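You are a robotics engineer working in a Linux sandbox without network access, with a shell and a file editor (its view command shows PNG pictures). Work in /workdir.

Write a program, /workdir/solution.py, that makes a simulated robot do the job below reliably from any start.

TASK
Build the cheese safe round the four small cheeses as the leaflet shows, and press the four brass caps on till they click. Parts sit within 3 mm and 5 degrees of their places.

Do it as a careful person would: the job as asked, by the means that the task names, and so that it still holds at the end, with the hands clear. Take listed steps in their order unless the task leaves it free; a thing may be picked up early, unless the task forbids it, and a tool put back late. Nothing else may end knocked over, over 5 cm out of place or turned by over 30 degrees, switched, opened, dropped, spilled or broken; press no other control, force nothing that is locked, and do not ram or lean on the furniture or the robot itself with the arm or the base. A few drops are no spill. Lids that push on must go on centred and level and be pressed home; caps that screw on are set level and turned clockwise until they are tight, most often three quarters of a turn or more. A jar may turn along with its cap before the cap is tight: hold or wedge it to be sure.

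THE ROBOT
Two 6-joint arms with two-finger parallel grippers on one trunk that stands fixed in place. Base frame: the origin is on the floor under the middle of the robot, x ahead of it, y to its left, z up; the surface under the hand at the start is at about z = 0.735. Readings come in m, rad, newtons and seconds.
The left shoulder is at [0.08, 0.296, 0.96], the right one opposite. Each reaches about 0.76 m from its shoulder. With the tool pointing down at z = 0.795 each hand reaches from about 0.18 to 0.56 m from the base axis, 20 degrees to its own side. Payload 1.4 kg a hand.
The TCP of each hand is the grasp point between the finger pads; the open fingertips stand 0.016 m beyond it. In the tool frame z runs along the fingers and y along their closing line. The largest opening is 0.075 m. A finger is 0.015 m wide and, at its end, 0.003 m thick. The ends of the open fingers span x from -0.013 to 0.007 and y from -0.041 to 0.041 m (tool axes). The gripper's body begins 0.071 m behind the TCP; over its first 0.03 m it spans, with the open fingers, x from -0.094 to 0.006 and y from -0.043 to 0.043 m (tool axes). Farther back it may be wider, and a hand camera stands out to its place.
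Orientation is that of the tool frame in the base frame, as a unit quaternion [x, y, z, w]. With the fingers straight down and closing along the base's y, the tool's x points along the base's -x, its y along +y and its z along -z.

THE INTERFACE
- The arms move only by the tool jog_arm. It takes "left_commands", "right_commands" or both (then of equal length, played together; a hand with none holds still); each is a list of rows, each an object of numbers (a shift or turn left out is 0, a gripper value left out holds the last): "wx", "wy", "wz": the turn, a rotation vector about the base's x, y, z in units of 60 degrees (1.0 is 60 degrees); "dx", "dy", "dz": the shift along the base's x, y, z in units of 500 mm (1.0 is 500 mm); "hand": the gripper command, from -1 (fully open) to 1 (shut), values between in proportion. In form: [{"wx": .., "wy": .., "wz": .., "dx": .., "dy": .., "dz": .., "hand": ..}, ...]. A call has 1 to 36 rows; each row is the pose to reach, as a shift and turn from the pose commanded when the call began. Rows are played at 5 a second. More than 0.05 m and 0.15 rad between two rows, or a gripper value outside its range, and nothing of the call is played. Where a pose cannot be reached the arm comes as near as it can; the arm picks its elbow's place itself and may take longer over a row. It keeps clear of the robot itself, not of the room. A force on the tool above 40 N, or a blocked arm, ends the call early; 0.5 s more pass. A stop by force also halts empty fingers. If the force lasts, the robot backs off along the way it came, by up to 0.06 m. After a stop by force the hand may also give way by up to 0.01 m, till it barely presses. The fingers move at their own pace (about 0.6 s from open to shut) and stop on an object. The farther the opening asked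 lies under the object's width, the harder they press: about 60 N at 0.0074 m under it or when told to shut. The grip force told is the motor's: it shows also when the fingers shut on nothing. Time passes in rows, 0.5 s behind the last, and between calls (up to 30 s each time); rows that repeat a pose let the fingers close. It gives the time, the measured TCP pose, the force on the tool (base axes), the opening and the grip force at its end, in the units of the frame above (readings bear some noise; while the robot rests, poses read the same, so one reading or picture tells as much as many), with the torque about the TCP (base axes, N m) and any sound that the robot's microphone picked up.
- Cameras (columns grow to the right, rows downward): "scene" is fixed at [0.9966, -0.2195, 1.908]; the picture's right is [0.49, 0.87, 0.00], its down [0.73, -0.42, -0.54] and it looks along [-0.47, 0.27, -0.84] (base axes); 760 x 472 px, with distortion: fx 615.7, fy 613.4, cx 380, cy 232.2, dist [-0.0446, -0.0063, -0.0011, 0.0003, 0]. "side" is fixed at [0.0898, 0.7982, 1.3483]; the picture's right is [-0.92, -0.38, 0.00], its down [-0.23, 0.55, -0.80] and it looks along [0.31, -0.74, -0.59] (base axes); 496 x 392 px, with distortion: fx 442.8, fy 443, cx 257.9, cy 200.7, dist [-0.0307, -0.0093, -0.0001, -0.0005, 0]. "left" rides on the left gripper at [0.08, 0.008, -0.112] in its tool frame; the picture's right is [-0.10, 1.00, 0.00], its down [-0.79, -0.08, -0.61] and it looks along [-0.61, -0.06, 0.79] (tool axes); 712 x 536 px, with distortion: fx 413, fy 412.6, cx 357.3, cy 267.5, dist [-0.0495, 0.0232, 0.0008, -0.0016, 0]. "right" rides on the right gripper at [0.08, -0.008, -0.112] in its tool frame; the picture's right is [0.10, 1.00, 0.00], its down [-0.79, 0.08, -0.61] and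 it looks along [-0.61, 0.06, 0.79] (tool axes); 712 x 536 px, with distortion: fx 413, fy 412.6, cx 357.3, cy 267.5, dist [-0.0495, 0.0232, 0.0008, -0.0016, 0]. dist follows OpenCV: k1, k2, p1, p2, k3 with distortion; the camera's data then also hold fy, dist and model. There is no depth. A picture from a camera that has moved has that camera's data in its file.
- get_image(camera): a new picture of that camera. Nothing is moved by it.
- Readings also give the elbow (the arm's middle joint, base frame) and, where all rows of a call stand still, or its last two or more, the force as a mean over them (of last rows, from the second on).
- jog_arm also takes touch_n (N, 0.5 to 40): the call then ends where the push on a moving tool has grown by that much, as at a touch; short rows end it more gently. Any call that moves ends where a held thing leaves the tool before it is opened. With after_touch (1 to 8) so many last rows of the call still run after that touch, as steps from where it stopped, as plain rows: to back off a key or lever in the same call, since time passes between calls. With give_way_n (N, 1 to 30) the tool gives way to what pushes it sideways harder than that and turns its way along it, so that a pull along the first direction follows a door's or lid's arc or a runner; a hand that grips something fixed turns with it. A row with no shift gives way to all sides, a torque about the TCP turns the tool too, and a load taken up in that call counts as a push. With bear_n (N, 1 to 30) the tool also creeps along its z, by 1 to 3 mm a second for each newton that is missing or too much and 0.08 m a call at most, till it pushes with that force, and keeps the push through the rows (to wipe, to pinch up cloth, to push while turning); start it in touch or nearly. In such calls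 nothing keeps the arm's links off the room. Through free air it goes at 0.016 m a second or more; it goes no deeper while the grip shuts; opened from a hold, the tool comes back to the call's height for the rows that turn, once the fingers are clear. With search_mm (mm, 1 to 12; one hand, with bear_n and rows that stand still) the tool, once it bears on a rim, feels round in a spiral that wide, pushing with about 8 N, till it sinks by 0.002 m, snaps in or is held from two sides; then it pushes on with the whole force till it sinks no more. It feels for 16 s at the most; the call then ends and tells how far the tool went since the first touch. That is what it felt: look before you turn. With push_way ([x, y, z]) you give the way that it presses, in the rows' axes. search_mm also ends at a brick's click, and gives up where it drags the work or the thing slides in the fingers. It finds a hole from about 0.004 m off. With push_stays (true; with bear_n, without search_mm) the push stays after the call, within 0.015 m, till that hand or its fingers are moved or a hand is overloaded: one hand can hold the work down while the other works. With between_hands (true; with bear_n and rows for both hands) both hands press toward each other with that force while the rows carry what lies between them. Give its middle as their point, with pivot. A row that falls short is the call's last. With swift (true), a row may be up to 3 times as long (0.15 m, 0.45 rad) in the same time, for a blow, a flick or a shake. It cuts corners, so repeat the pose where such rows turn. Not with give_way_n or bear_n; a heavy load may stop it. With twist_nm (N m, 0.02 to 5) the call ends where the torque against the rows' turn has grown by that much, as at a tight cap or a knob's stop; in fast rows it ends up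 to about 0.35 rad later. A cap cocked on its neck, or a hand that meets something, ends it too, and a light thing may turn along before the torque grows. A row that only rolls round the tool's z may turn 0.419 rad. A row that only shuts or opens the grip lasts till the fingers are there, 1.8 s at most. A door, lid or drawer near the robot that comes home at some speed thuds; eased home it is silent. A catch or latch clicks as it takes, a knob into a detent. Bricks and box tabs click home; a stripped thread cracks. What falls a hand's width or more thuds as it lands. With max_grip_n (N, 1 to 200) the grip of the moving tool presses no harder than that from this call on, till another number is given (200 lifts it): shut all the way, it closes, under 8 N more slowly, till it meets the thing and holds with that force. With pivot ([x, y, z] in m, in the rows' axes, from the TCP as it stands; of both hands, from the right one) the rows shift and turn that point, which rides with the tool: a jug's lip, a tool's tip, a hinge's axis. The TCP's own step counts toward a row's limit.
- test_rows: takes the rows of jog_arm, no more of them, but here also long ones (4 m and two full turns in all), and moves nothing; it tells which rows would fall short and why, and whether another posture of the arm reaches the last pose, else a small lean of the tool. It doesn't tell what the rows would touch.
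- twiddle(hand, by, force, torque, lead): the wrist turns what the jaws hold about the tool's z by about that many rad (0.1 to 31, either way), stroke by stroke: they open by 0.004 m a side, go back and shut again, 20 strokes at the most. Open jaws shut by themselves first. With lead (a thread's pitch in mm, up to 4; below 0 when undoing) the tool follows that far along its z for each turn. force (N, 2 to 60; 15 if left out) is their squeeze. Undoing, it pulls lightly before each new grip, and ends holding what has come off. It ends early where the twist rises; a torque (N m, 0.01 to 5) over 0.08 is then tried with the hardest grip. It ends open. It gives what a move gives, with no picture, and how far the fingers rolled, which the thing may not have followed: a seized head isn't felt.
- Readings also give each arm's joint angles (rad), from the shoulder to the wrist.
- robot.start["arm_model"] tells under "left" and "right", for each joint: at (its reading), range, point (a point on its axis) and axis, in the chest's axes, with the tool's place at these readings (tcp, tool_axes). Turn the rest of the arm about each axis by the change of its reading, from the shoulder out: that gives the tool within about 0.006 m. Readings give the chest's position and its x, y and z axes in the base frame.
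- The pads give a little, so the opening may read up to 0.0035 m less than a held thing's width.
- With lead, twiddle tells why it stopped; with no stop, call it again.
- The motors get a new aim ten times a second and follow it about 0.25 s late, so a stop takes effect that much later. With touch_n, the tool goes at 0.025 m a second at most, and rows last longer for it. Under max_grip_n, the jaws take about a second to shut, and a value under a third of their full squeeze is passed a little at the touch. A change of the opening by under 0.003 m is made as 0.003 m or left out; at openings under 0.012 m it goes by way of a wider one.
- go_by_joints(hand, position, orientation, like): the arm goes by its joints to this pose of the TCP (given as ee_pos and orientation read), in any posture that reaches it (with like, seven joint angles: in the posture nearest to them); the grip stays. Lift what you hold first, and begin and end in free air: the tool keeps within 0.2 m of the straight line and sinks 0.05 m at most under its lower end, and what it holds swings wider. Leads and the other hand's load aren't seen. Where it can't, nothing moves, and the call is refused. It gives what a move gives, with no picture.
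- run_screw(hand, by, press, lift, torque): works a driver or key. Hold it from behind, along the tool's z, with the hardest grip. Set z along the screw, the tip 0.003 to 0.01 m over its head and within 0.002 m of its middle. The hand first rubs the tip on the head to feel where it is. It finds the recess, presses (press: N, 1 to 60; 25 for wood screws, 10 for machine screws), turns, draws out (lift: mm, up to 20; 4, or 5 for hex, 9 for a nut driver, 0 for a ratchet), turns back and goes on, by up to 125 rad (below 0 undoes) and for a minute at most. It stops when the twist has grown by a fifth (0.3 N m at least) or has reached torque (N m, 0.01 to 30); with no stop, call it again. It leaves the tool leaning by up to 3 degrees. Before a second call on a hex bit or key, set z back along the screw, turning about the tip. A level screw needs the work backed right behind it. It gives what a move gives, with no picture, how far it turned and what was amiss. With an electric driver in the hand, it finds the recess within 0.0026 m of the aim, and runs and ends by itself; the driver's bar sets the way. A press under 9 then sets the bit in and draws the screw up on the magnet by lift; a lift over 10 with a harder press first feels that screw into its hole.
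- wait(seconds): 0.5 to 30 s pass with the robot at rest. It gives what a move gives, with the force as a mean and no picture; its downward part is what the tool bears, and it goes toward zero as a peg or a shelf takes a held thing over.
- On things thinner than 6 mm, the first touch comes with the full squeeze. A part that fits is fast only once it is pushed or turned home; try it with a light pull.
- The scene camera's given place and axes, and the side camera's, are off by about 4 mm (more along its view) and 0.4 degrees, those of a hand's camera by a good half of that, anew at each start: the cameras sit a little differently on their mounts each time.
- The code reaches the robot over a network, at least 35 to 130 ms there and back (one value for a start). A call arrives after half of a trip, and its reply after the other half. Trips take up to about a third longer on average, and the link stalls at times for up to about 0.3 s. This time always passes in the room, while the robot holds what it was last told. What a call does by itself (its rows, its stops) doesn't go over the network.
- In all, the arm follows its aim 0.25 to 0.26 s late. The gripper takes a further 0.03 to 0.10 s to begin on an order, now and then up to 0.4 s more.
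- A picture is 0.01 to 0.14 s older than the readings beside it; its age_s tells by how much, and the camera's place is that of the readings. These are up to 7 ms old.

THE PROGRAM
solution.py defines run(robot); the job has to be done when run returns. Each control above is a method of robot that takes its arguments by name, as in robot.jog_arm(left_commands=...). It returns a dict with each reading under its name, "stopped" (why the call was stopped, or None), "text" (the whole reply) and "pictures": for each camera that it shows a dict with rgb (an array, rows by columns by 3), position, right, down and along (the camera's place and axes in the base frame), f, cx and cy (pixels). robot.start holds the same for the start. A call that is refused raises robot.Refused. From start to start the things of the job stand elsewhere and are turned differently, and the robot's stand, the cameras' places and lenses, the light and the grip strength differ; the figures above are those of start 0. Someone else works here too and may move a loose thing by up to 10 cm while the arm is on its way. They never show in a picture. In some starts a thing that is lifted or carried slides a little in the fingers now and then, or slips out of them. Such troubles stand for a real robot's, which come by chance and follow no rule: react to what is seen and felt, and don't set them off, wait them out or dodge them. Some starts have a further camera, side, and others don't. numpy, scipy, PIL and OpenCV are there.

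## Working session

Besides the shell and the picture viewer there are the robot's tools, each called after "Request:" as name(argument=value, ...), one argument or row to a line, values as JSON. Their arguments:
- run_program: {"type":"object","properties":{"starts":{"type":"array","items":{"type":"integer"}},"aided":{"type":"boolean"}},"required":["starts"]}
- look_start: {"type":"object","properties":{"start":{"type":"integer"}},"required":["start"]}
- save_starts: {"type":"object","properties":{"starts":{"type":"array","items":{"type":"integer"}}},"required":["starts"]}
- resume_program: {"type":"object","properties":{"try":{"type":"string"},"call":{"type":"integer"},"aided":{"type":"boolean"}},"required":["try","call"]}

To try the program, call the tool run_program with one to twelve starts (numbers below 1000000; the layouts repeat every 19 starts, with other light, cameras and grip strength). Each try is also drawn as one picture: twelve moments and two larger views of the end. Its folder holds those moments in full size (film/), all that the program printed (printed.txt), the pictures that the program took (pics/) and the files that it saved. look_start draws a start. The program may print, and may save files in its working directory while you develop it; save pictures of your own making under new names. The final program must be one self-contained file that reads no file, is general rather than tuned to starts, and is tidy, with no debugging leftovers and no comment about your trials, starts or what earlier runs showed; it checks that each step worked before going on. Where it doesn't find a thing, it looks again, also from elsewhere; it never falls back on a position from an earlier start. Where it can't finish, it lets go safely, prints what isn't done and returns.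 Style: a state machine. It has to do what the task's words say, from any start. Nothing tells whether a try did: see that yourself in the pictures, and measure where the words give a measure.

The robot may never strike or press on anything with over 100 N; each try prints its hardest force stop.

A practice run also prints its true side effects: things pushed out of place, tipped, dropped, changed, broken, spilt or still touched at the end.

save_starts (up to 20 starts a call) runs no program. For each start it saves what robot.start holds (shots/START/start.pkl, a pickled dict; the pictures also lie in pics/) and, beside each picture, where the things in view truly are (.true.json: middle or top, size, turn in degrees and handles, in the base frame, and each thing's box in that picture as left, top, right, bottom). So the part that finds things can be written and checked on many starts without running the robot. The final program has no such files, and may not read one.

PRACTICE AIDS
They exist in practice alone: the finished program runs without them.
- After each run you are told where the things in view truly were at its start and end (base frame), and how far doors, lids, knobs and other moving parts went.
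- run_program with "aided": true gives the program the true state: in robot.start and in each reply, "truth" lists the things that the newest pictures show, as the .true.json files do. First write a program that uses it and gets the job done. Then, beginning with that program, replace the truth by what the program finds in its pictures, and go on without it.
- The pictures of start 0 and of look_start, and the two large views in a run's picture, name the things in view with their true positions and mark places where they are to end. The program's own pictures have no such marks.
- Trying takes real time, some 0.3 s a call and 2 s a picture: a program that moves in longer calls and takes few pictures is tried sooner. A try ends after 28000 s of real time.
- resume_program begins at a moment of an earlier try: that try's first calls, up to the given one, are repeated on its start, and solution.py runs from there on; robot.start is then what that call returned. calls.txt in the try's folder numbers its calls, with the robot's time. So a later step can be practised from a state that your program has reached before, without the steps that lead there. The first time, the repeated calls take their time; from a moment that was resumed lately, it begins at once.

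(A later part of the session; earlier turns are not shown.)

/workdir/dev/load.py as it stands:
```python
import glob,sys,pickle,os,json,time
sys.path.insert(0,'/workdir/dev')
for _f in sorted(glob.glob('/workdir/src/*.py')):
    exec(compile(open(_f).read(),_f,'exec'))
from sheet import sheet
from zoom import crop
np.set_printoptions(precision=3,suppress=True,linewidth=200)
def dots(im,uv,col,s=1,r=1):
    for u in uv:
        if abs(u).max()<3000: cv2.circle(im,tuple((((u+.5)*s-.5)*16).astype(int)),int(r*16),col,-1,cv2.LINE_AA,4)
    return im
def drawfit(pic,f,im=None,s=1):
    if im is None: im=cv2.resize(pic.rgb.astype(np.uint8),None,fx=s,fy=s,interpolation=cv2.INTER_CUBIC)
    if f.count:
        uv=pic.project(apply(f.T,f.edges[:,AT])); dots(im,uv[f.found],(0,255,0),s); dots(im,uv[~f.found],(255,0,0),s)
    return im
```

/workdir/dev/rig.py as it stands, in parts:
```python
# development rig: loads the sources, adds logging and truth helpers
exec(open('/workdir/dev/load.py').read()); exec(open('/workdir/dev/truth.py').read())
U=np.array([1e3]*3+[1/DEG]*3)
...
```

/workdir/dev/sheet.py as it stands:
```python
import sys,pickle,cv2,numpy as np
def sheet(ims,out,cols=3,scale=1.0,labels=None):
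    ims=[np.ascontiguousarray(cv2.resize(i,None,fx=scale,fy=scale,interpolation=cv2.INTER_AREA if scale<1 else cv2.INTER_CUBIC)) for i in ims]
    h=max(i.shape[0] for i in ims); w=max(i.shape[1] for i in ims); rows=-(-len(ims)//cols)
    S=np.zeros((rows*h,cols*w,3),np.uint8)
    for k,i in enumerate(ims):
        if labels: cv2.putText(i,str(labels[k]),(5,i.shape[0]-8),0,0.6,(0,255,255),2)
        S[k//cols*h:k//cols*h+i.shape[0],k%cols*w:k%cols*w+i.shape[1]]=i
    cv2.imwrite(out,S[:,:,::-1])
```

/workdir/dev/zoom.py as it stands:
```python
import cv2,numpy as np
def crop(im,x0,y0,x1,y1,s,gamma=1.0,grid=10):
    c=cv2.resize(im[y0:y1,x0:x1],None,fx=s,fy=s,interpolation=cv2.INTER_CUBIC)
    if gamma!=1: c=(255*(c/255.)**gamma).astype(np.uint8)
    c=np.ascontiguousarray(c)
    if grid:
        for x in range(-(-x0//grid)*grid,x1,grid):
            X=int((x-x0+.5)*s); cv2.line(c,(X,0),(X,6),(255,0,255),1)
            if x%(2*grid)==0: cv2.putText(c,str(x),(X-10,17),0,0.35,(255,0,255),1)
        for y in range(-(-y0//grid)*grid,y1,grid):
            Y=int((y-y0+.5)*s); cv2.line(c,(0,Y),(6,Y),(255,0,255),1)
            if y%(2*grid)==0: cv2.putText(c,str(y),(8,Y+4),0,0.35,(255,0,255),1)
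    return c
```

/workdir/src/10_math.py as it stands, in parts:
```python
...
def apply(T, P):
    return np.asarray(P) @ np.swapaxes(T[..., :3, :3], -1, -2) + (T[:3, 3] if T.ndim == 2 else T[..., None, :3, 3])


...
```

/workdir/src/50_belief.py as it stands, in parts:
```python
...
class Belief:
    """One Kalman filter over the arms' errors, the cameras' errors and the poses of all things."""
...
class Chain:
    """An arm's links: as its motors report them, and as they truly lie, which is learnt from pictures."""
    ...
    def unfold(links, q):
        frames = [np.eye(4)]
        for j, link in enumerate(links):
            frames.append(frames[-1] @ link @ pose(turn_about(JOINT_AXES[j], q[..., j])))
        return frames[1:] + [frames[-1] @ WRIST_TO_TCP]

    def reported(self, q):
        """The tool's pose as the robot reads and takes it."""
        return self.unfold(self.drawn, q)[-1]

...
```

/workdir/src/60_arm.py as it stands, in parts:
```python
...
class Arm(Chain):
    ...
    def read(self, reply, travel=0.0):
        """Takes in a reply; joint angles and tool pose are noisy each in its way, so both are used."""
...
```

```bash
cd /workdir; cat > dev/t.py <<'E'
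exec(open('/workdir/dev/load.py').read())
np.set_printoptions(precision=2,linewidth=220)
b=Belief(); c=Chain(b,'left',np.zeros(6)); pt=np.array([0,0,.06])
for s in (0,1):
    D=pickle.load(open(f'runs/010_start{s}/D.pkl','rb'))
    for name in ('int','dith','short','ff'):
        X=[d for d in D if d['tag']==name]; e=np.array([(apply(c.reported(d['q']),pt)-apply(c.reported(d['want']),pt))*1e3 for d in X]).reshape(-1,4,3)
        lat=np.linalg.norm(e[...,:2],axis=2); print(s,name,'lat rms',np.sqrt((lat**2).mean(0)),'z',e[...,2].mean(0),e[...,2].std(0),'best',np.sort(lat.min(1)))
        print('      q-cmd',np.degrees([d['q']-d['cmd'] for d in X]).mean(0),np.degrees([d['q']-d['cmd'] for d in X]).std(0))
    tau=[];dq=[]
    for d in D:
        F=c.unfold(c.drawn,d['q']); J=np.array([np.r_[np.cross(F[j][:3,JOINT_AXES[j]],F[-1][:3,3]-F[j][:3,3]),F[j][:3,JOINT_AXES[j]]] for j in range(6)])
        tau.append(J@np.r_[d['r']['left_wrist_force'],d['r']['left_moment']]); dq.append(d['q']-d['cmd'])
    tau=np.array(tau);dq=np.array(dq); print('K',(tau*dq).sum(0)/(dq*dq).sum(0),[round(np.corrcoef(tau[:,j],dq[:,j])[0,1],2) for j in range(6)])
E
python dev/t.py
```

```text
0 int lat rms [2.28 0.9  0.94 0.84] z [-2.14 -0.78 -0.13 -0.03] [3.66 1.18 1.35 1.25] best [0.32 0.36 0.4  0.46 0.54 0.59 0.6  0.61 0.72]
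      q-cmd [-0.02  0.26  0.04  0.   -0.08 -0.  ] [0.13 0.35 0.25 0.22 0.17 0.15]
0 dith lat rms [0.95 0.72 0.87 0.68] z [-1.09 -0.33 -0.49 -0.92] [0.62 0.57 1.14 0.81] best [0.13 0.18 0.21 0.29 0.29 0.33 0.46 0.48 0.89]
      q-cmd [ 0.01  0.07  0.14 -0.12  0.01  0.04] [0.07 0.09 0.18 0.14 0.11 0.11]
0 short lat rms [0.97 0.45 0.82 0.7 ] z [-1.13 -0.74 -0.5  -0.33] [0.72 0.47 0.98 0.53] best [0.21 0.22 0.23 0.28 0.34 0.36 0.37 0.39 0.49]
      q-cmd [ 0.01  0.1   0.1  -0.08  0.01  0.04] [0.06 0.09 0.15 0.15 0.11 0.08]
0 ff lat rms [1.8  1.32 0.88 1.46] z [-1.85  0.09 -0.44 -0.84] [1.34 1.3  0.67 1.  ] best [0.19 0.25 0.29 0.57 0.63 0.66 0.67 0.79 1.15]
      q-cmd [-0.03  0.15  0.08 -0.12 -0.01  0.04] [0.16 0.37 0.29 0.24 0.17 0.13]
K [-0.67  4.29 35.86 -5.01  2.37  0.31] [np.float64(-0.02), np.float64(-0.06), np.float64(0.19), np.float64(0.02), np.float64(0.09), np.float64(0.02)]
1 int lat rms [1.51 0.95 0.84 0.65] z [-1.56 -1.12  0.08 -0.18] [3.96 1.27 0.65 0.52] best [0.2  0.33 0.33 0.34 0.48 0.5  0.63 0.68 0.71]
      q-cmd [-0.08  0.2   0.05  0.05 -0.11 -0.19] [0.1  0.43 0.26 0.22 0.2  0.21]
1 dith lat rms [1.35 0.76 0.73 0.66] z [-0.97 -1.01 -0.55 -0.05] [0.75 1.07 0.7  0.53] best [0.09 0.12 0.16 0.24 0.24 0.35 0.36 0.43 1.08]
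      q-cmd [-0.07  0.09  0.11 -0.1   0.06 -0.07] [0.06 0.09 0.17 0.15 0.1  0.09]
1 short lat rms [1.34 1.22 0.68 0.8 ] z [-1.16 -0.98 -0.47 -0.15] [0.78 0.71 0.55 0.6 ] best [0.08 0.09 0.16 0.3  0.4  0.4  0.52 0.74 0.98]
      q-cmd [-0.07  0.06  0.19 -0.14  0.04 -0.08] [0.08 0.13 0.19 0.17 0.09 0.12]
1 ff lat rms [1.51 1.28 1.45 1.16] z [-1.1  -0.6  -0.58 -0.26] [1.05 1.06 0.93 0.81] best [0.27 0.35 0.38 0.48 0.48 0.66 0.83 0.96 1.67]
      q-cmd [-0.14  0.1   0.12 -0.15 -0.02 -0.1 ] [0.11 0.41 0.26 0.2  0.18 0.14]
K [  3.78  13.68  22.51 -14.42   0.25   0.05] [np.float64(0.02), np.float64(0.16), np.float64(0.13), np.float64(-0.11), np.float64(0.01), np.float64(-0.01)]
```

```bash
cd /workdir && ls -la src dev && wc -l src/* && cat src/00_head.py src/10_math.py src/20_solids.py src/25_parts.py src/26_hand.py
```

```text
dev:
total 1256
drwxr-xr-x 3 agent agent    4096 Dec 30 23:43 .
drwxr-xr-x 9 agent agent    4096 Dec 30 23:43 ..
drwxr-xr-x 2 agent agent    4096 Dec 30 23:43 __pycache__
-rw-r--r-- 1 agent agent    3396 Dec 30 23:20 armfit.py
-rw-r--r-- 1 agent agent 1198510 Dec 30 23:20 basefits.pkl
-rw-r--r-- 1 agent agent    2323 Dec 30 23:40 feas.py
-rw-r--r-- 1 agent agent    3626 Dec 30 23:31 finger.pkl
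-rw-r--r-- 1 agent agent    4302 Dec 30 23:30 fingerfit.py
-rw-r--r-- 1 agent agent    2464 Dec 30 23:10 fit0.py
-rw-r--r-- 1 agent agent    1575 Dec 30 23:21 geom.py
-rw-r--r-- 1 agent agent    1408 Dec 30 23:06 kin_check.py
-rw-r--r-- 1 agent agent    3917 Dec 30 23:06 lib0.py
-rw-r--r-- 1 agent agent     730 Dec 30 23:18 load.py
-rw-r--r-- 1 agent agent    2769 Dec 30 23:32 partfit.py
-rw-r--r-- 1 agent agent     784 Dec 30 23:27 plot.py
-rw-r--r-- 1 agent agent    1357 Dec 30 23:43 rig.py
-rw-r--r-- 1 agent agent     584 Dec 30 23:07 sheet.py
-rw-r--r-- 1 agent agent    1149 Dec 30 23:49 t.py
-rw-r--r-- 1 agent agent    1085 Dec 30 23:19 tmpmodels.py
-rw-r--r-- 1 agent agent     666 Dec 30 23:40 truth.py
-rw-r--r-- 1 agent agent     668 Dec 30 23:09 zoom.py

src:
total 72
drwxr-xr-x 2 agent agent 4096 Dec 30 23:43 .
drwxr-xr-x 9 agent agent 4096 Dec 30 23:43 ..
-rw-r--r-- 1 agent agent  354 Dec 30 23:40 00_head.py
-rw-r--r-- 1 agent agent 2684 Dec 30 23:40 10_math.py
-rw-r--r-- 1 agent agent 7849 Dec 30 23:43 20_solids.py
-rw-r--r-- 1 agent agent 4093 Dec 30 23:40 25_parts.py
-rw-r--r-- 1 agent agent 2698 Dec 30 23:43 26_hand.py
-rw-r--r-- 1 agent agent 2814 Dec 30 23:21 30_camera.py
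-rw-r--r-- 1 agent agent 5404 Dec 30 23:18 40_fit.py
-rw-r--r-- 1 agent agent 8954 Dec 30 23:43 50_belief.py
-rw-r--r-- 1 agent agent 8671 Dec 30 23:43 60_arm.py
-rw-r--r-- 1 agent agent 3652 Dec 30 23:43 70_cell.py
   15 src/00_head.py
   99 src/10_math.py
  167 src/20_solids.py
   77 src/25_parts.py
   46 src/26_hand.py
   63 src/30_camera.py
   98 src/40_fit.py
  197 src/50_belief.py
  169 src/60_arm.py
   81 src/70_cell.py
 1012 total
"""Build the little cheese safe: rack, cheeses, posts, panels, roof and caps, in the leaflet's order."""
import functools
import itertools

import cv2
import numpy as np
from scipy.spatial import ConvexHull
from scipy.spatial.transform import Rotation

MM = 0.001
DEG = np.pi / 180
UP = np.array([0.0, 0.0, 1.0])
SIDES = ("left", "right")
TABLE = 0.735


# ---------------------------------------------------------------- rigid motions
# A pose is a 4 x 4 matrix. A small change of one is six numbers: a shift, then a turn.

def unit(v):
    v = np.asarray(v, float)
    return v / (np.linalg.norm(v, axis=-1, keepdims=True) + 1e-12)


def rot(v):
    return cv2.Rodrigues(np.asarray(v, float))[0]


def rotvec(R):
    return Rotation.from_matrix(R).as_rotvec()


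def turn_about(axis, angle):
    """The turn about the x, y or z axis; for many angles, many turns."""
    i, j = (axis + 1) % 3, (axis + 2) % 3
    R = np.zeros(np.shape(angle) + (3, 3))
    R[..., axis, axis], R[..., i, i], R[..., j, j] = 1, np.cos(angle), np.cos(angle)
    R[..., j, i], R[..., i, j] = np.sin(angle), -np.sin(angle)
    return R


rx, ry, rz = (functools.partial(turn_about, axis) for axis in range(3))


def pose(R=None, p=(0, 0, 0)):
    R, p = np.eye(3) if R is None else R, np.asarray(p, float)
    T = np.zeros(np.broadcast_shapes(R.shape[:-2], p.shape[:-1]) + (4, 4))
    T[..., :3, :3], T[..., :3, 3], T[..., 3, 3] = R, p, 1
    return T


def shift(x, y, z):
    return pose(None, (x, y, z))


def moved(T, d):
    return pose(T[..., :3, :3], T[..., :3, 3] + d)


def inv(T):
    R = np.swapaxes(T[..., :3, :3], -1, -2)
    return pose(R, -(R @ T[..., :3, 3:])[..., 0])


def apply(T, P):
    return np.asarray(P) @ np.swapaxes(T[..., :3, :3], -1, -2) + (T[:3, 3] if T.ndim == 2 else T[..., None, :3, 3])


def step_pose(d):
    return pose(rot(d[3:]), d[:3])


def pose_step(T):
    return np.r_[T[:3, 3], rotvec(T[:3, :3])]


def between(A, B, share):
    """The pose that share of the straight way from A to B."""
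    turn = rot(rotvec(B[:3, :3] @ A[:3, :3].T) * share)
    return pose(turn @ A[:3, :3], A[:3, 3] + (B[:3, 3] - A[:3, 3]) * share)


def apart(A, B):
    """Distance and angle between two poses."""
    d = pose_step(inv(A) @ B)
    return np.linalg.norm(d[:3]), np.linalg.norm(d[3:])


def adjoint(T):
    """Carries a small change from the axes of T into the axes that T is given in."""
    R, (x, y, z) = T[:3, :3], T[:3, 3]
    A = np.zeros((6, 6))
    A[:3, :3] = A[3:, 3:] = R
    A[:3, 3:] = np.array([[0, -z, y], [z, 0, -x], [-y, x, 0]]) @ R
    return A


def spread(shifts, turns):
    """Covariance of a pose from its standard deviations in mm and degrees."""
    return np.diag(np.r_[np.ones(3) * shifts * MM, np.ones(3) * turns * DEG] ** 2)


def heading(v):
    return np.arctan2(v[..., 1], v[..., 0])


def wrap(a, period=2 * np.pi):
    return (a + period / 2) % period - period / 2


def lean(T):
    """Angle between the z axis of a pose and the vertical."""
    return np.arccos(np.clip(T[..., 2, 2], -1, 1))


# ---------------------------------------------------------------- solids and edges

class Solid:
    """A convex body, kept as its corners and the planes of its faces."""

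    def __init__(self, corners):
        self.corners = np.asarray(corners, float)
        planes = np.unique(np.round(ConvexHull(self.corners).equations, 6), axis=0)
        self.normals, self.offsets = planes[:, :3], planes[:, 3]
        self.middle = (self.corners.min(0) + self.corners.max(0)) / 2
        self.radius = np.linalg.norm(self.corners - self.middle, axis=1).max()

    def gap(self, P):
        """How far points lie outside (never more than truly); negative inside."""
        return (P @ self.normals.T + self.offsets).max(-1)

    def hides(self, eye, P, margin):
        """Which points have this body, grown by margin, between them and the eye."""
        start = self.normals @ eye + self.offsets - margin
        rate = (P - eye) @ self.normals.T
        t = -start / np.where(np.abs(rate) < 1e-12, 1e-12, rate)
        enter = np.where(rate < 0, t, 0).max(1)
        return enter < np.minimum(np.where(rate >= 0, t, 1).min(1), 1)


def box(x, y, z):
    """A block from three ranges in mm; a single number is a half width about zero."""
    ranges = [(-v, v) if np.isscalar(v) else v for v in (x, y, z)]
    return Solid(np.array(list(itertools.product(*ranges))) * MM)


def drum(*rings, at=(0, 0), sides=12):
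    """A turned body from (radius, height) pairs in mm."""
    a = np.arange(sides) * 2 * np.pi / sides
    return Solid(np.array([(at[0] + r * np.cos(t), at[1] + r * np.sin(t), z) for r, z in rings for t in a]) * MM)


# An edge sample is one row: its place, the edge's direction, the way into the face that it bounds,
# that face's normal (zero for an outline that is seen from all round) and the cue that it shows in.
AT, ALONG, INWARD, FACING, CUE = slice(0, 3), slice(3, 6), slice(6, 9), slice(9, 12), 12
WHITE, GREEN, LIGHT, BRASS, DARK, ANY = range(6)


def samples(P, along, inward, facing, cue):
    P = np.atleast_2d(P)
    parts = [np.broadcast_to(v, P.shape) for v in (P, unit(along), unit(inward), facing)]
    return np.c_[np.hstack(parts), np.full(len(P), cue)]


def line(a, b, inward, facing, cue, pitch=5.0):
    """Samples along a straight edge, given in mm."""
    a, b = np.array(a, float), np.array(b, float)
    length = np.linalg.norm(b - a)
    end = min(0.25, 2.0 / length)
    t = np.linspace(end, 1 - end, max(2, int(length / pitch)))[:, None]
    return samples((a + (b - a) * t) * MM, b - a, inward, facing, cue)


CORNERS = np.array([(1, 1), (-1, 1), (-1, -1), (1, -1)])


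def oblong(half_x, half_y, z, cue, at=(0, 0), hole=False, pitch=5.0):
    """Samples round a level rectangle that faces up, or round a hole in such a face."""
    K = np.c_[CORNERS * (half_x, half_y) + at, np.full(4, z)]
    return np.vstack([line(a, b, np.cross(UP, b - a) * (-1 if hole else 1), UP, cue, pitch)
                      for a, b in zip(K, np.roll(K, -1, 0))])


def circle(radius, z, cue, at=(0, 0), hole=False, count=16, facing=UP):
    a = (np.arange(count) + 0.5) * 2 * np.pi / count
    out = np.c_[np.cos(a), np.sin(a), 0 * a]
    return samples((out * radius + (*at, z)) * MM, np.cross(UP, out), out if hole else -out, facing, cue)



def rim(solid, eye, cue, pitch=4.0):
    """Samples along the outline that a convex body shows to an eye."""
    view = unit(solid.middle - eye)
    across = unit(np.cross(view, np.eye(3)[np.abs(view).argmin()]))
    rays = solid.corners - eye
    flat = rays @ np.c_[across, np.cross(view, across)] / np.maximum(rays @ view, 1e-3)[:, None]
    K = solid.corners[cv2.convexHull((flat * 1000).astype(np.float32), returnPoints=False).ravel()]
    sides = np.roll(K, -1, 0) - K
    ends = np.r_[0, np.cumsum(np.linalg.norm(sides, axis=1))]
    s = np.linspace(0, ends[-1], max(24, int(ends[-1] / (pitch * MM))), endpoint=False) + 0.7 * MM
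    k = np.minimum(np.searchsorted(ends, s, side="right") - 1, len(K) - 1)
    P = K[k] + unit(sides[k]) * (s - ends[k])[:, None]
    return samples(P, sides[k], solid.middle - P, (0, 0, 0), cue)


class Shape:
    """A part's look: solids that take up room and hide things, fixed edges, and bodies seen by their outline."""

    def __init__(self, solids, edges=(), rims=()):
        self.solids, self.rims = solids, rims
        self.edges = np.vstack([np.zeros((0, 13)), *edges])
        corners = np.vstack([s.corners for s in solids])
        self.low, self.high = corners.min(0), corners.max(0)
        self.middle, self.radius = (self.low + self.high) / 2, np.linalg.norm(self.high - self.low) / 2

    def hides(self, eye, P, margin):
        return np.any([s.hides(eye, P, margin) for s in self.solids], 0)

    def seen_from(self, eye):
        """The edges that an eye, given in the part's axes, could see if nothing else were there."""
        facing = self.edges[:, FACING]
        front = ((unit(eye - self.edges[:, AT]) * facing).sum(1) > 0.12) | ~facing.any(1)
        found = [self.edges[front]]
        for solid, cue in self.rims:
            E = rim(solid, eye, cue)
            behind = eye + (E[:, AT] - 0.5 * MM * E[:, INWARD] - eye) * 3
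            twins = [s.hides(eye, behind, 0) for s, c in self.rims if c == cue and s is not solid]
            found.append(E[~np.any(twins, 0)] if twins else E)
        E = np.vstack(found)
        return E[~self.hides(eye, E[:, AT], -0.3 * MM)]

    def gap(self, P, far):
        """How far points lie outside; beyond far, a rough answer is enough."""
        gap = np.linalg.norm(np.maximum(np.maximum(self.low - P, P - self.high), 0), axis=-1)
        near = gap < far
        if near.any():
            exact = np.min([s.gap(P[near]) for s in self.solids], 0)
            gap[near] = np.where(gap[near] > 0, np.maximum(gap[near], exact), exact)
        return gap

    def balls(self):
        """Points all over its surface, as balls of no size."""
        grids = [np.linspace(a, b, int((b - a) / 0.012) + 2) for a, b in zip(self.low, self.high)]
        P = np.array(list(itertools.product(*grids)))
        gap = self.gap(P, 1)
        P = np.vstack([P[(gap < 1e-4) & (gap > -0.006)]] + [s.corners[::1 + len(s.corners) // 24] for s in self.solids])
        return np.c_[P, np.zeros(len(P))]


def placed(T, balls):
    P = apply(T, balls[:, :3])
    return np.concatenate([P, np.broadcast_to(balls[:, 3:], P.shape[:-1] + (1,))], -1)


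def clearance(balls, obstacles, far=0.04):
    """For each set of balls, the least gap to the (pose, shape) obstacles, told up to far."""
    P, radius = balls[..., :3], balls[..., 3]
    low, high = (P - radius[..., None]).min(1), (P + radius[..., None]).max(1)
    least = np.full(len(balls), far)
    for T, shape in obstacles:
        middle, half = apply(T, shape.middle), np.abs(T[:3, :3]) @ (shape.high - shape.low) / 2 + far
        near = np.all((low < middle + half) & (high > middle - half), 1)
        if near.any():
            gap = shape.gap(apply(inv(T), P[near]), far + radius[near]) - radius[near]
            least[near] = np.minimum(least[near], gap.min(1))
    return least


def hidden(blockers, P, margin=1.5 * MM):
    """Which points, given in a camera's axes, lie behind a blocker; each comes with the camera's pose in its axes."""
    out = np.zeros(len(P), bool)
    rays, ranges = unit(P), np.linalg.norm(P, axis=1)
    for T, shape in blockers:
        middle = apply(inv(T), shape.middle)
        nearest = rays * np.clip(rays @ middle, 0, ranges)[:, None]
        near = ~out & (np.linalg.norm(nearest - middle, axis=1) < shape.radius + margin)
        if near.any():
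            short = P[near] - rays[near] * 2.5 * margin
            out[near] = shape.hides(T[:3, 3], apply(T, short), margin if shape.hides(T[:3, 3], T[None, :3, 3], margin)[0] == 0 else 0)
    return out


# ---------------------------------------------------------------- the kit
# Sizes are in mm. Each part's origin is the middle of its foot, with z up as it stands in the safe.

SOCKET, RING, RECESS, BASE_TOP, SHOULDER, POST_TOP, DECK = 70, 30, 5, 28, 15, 125, 9


def all_round(edges, turns=(0, 1, 2, 3)):
    """Edge samples repeated at quarter turns about z."""
    E = np.vstack(edges)
    return [np.c_[(E[:, :CUE].reshape(-1, 3) @ rz(k * np.pi / 2).T).reshape(-1, CUE), E[:, CUE]] for k in turns]


def base_shape():
    sockets = [oblong(6.35, 6.35, BASE_TOP, WHITE, at=SOCKET * c, hole=True, pitch=2.5) for c in CORNERS]
    return Shape([box(90, 90, (0, BASE_TOP - RECESS))]
                 + [box(90, (56.5 * s, 90 * s), (0, BASE_TOP)) for s in (1, -1)]
                 + [box((56.5 * s, 90 * s), 90, (0, BASE_TOP)) for s in (1, -1)],
                 [oblong(90, 90, BASE_TOP, WHITE), oblong(56.5, 56.5, BASE_TOP, LIGHT, hole=True, pitch=7)] + sockets)


def rack_shape():
    slats = [line((-55, y, DECK), (55, y, DECK), (0, -1, 0), UP, LIGHT, 14) for y in np.arange(-5, 6) * 10.41 + 3.45]
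    ends = [line((55.5, y - 3, DECK), (55.5, y + 3, DECK), (-1, 0, 0), UP, WHITE) for y in np.arange(-5, 6) * 10.41]
    rings = [circle(r, DECK + 1.5, BRASS, at=RING * c, hole=r < 23, count=20) for c in CORNERS for r in (21.6, 24.3)]
    peg = drum((7, DECK), (7, 47), (5, 49))
    return Shape([box(55.5, 55.5, (0, DECK)), peg], all_round(slats + ends, (0, 2)) + rings)


def cheese_shape():
    body = drum((18.5, 0), (20, 6), (20, 20), (18.5, 26), sides=20)
    return Shape([body], [circle(18.5, 26, LIGHT, count=20)], [(body, WHITE)])


def post_shape():
    out, edges = (1, 0, 0), [line((11, 11, SHOULDER), (11, 11, POST_TOP), (-1, -1, 0), (0, 0, 0), ANY, 8)]
    for s in (1, -1):
        edges += [line((11, 3.2 * s, SHOULDER), (11, 3.2 * s, POST_TOP), (0, s, 0), out, LIGHT, 8),
                  line((11, 3.2 * s, POST_TOP), (11, 11 * s, POST_TOP), (-1, 0, 0), UP, ANY),
                  line((11, 3.2 * s, POST_TOP), (6, 3.2 * s, POST_TOP), (0, s, 0), UP, LIGHT),
                  line((11, 3.2 * s, SHOULDER), (11, 11 * s, SHOULDER), UP, out, ANY, 2.5)]
    pin = drum((3.9, POST_TOP), (3.9, 146), (2, 148), sides=16)
    return Shape([box(11, 11, (SHOULDER, POST_TOP)), box(6, 6, (0, SHOULDER)), pin], all_round(edges), [(pin, BRASS)])


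def panel_shape():
    half, edges = 58.25, []
    for s in (1, -1):
        face = (0, s, 0)
        edges += [line((0, 6 * s, 109), (half, 6 * s, 109), (0, -s, 0), UP, LIGHT, 7),
                  line((half, 6 * s, 109), (half, 2 * s, 109), (-1, 0, 0), UP, LIGHT),
                  line((63.5, 2.5 * s, 5), (63.5, 2.5 * s, 104), (0, -s, 0), (1, 0, 0), ANY, 8),
                  line((half, 6 * s, 0), (half, 6 * s, 109), (0, -s, 0), (1, 0, 0), ANY, 8),
                  line((63.5, 2.5 * s, 5), (63.5, 2.5 * s, 104), (-1, 0, 0), face, GREEN, 10),
                  line((0, 6 * s, 0), (half, 6 * s, 0), UP, face, GREEN, 7),
                  line((0, 6 * s, 97), (46, 6 * s, 97), UP, face, GREEN, 8)]
    rails = [box(half, 6, (0, 12)), box(half, 6, (97, 109))]
    stiles = [box((46.5 * s, half * s), 6, (0, 109)) for s in (1, -1)]
    return Shape(rails + stiles + [box(63.5, 2.5, (0, 109))], all_round(edges, (0, 2)))


def roof_shape():
    hip = Solid(np.array([(*(c * r), z) for c in CORNERS for r, z in ((55, 10), (46, 21))]) * MM)
    knob = drum((10, 31), (13, 35), (13, 44), (11.5, 47), (6, 49), sides=20)
    holes = [circle(5.1, 10, LIGHT, at=SOCKET * c, hole=True, count=12) for c in CORNERS]
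    return Shape([box(86, 86, (0, 10)), hip, drum((8, 21), (8, 31)), knob],
                 [oblong(86, 86, 10, GREEN, pitch=6)] + holes, [(knob, WHITE)])


def cap_shape():
    body = drum((9, 0), (9, 15.4), (6.2, 20), (1, 24), sides=20)
    return Shape([body], [circle(4.4, 0, LIGHT, hole=True, count=10, facing=-UP)], [(body, BRASS)])


SHAPES = {"base": base_shape(), "rack": rack_shape(), "cheese": cheese_shape(), "post": post_shape(),
          "panel": panel_shape(), "roof": roof_shape(), "cap": cap_shape()}


# ---------------------------------------------------------------- the hand
# A finger's sections, in mm along the tool's z: its rear edge's x, and its inner and outer face's y from the pad.

FINGER = np.array([(15.2, -4.5, 0, 2.6), (11.3, -8, 0, 3.2), (1.5, -17, 0, 5), (-12.2, -29, 0.8, 7.4),
                   (-30, -45.4, 1.9, 14.8), (-44, -62, 2.5, 20.7), (-57, -94, 3, 25), (-71, -94, 3, 25)])
FINGER_FRONT, WIDEST = 6.5, 0.075
MOUNTS = {"left": pose(rot([-0.49668, -0.54725, 1.60188]), [0.0795, 0.0079, -0.1112]),
          "right": pose(rot([-0.53382, -0.48385, 1.41534]), [0.0795, -0.0077, -0.112])}


@functools.lru_cache(maxsize=None)
def hand_shape(opening_mm):
    """The gripper as it hides things from a camera, and the outline of its fingers."""
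    solids, edges = [box((-95, 8), 50, (-110, -68)), box((-20, 9), 50, (-75, -56))], []
    for s in (1, -1):
        def at(x, y, z):
            return np.array([x, s * (opening_mm / 2 + y), z])
        for rows in (FINGER[:4], FINGER[3:6], FINGER[5:]):
            solids.append(Solid([at(x, y, z) * MM for z, rear, *faces in rows for x in (rear, FINGER_FRONT) for y in faces]))
        for (z0, rear0, inner0, outer0), (z1, rear1, inner1, outer1) in zip(FINGER[:5], FINGER[1:6]):
            edges.append(line(at(FINGER_FRONT, outer0, z0), at(FINGER_FRONT, outer1, z1), (0, -s, 0), (0, 0, 0), DARK, 2.5))
            if z1 > -40:
                edges.append(line(at(rear0, inner0, z0), at(rear1, inner1, z1), (0, s, 0), (0, 0, 0), DARK, 3))
        edges.append(line(at(FINGER_FRONT, 0, 15), at(-4.5, 0, 15), (0, s, 0), (0, 0, 0), DARK, 2.5))
    return Shape(solids, edges)


@functools.lru_cache(maxsize=None)
def hand_balls(opening_mm):
    """The gripper and its camera as balls (x, y, z, radius), to keep them clear of things."""
    balls = []
    for z in (15.2, 10, 4, -3, -11, -20, -30, -42, -55, -68):
        rear, inner, outer = (np.interp(-z, -FINGER[:, 0], FINGER[:, k]) for k in (1, 2, 3))
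        r = min((outer - inner) / 2, 7)
        for x in np.linspace(rear + r, FINGER_FRONT - r, int((FINGER_FRONT - rear) / (4 + r)) + 2):
            balls += [(x, s * (opening_mm / 2 + y), min(z, 15.2 - r), r) for s in (1, -1) for y in {inner + r, outer - r}]
    balls += [(x, y, -80, 13) for x in np.linspace(-82, -4, 5) for y in np.linspace(-36, 36, 5)]
    balls += [(-44, 0, z, 36) for z in (-110, -135, -160)]
    balls += [(x, 0, -118, 9) for x in (0, 15, 30, 45)] + [(70, 0, -115, 16), (82, 0, -114, 26)]
    return np.array(balls) * MM


LIMBS = [(1, Shape([box(45, 45, (-40, 310))])), (2, Shape([box(42, 42, (-45, 290))])), (3, Shape([box(38, 38, (-30, 110))])),
         (5, Shape([box(32, 32, (-20, 70))]))]
```

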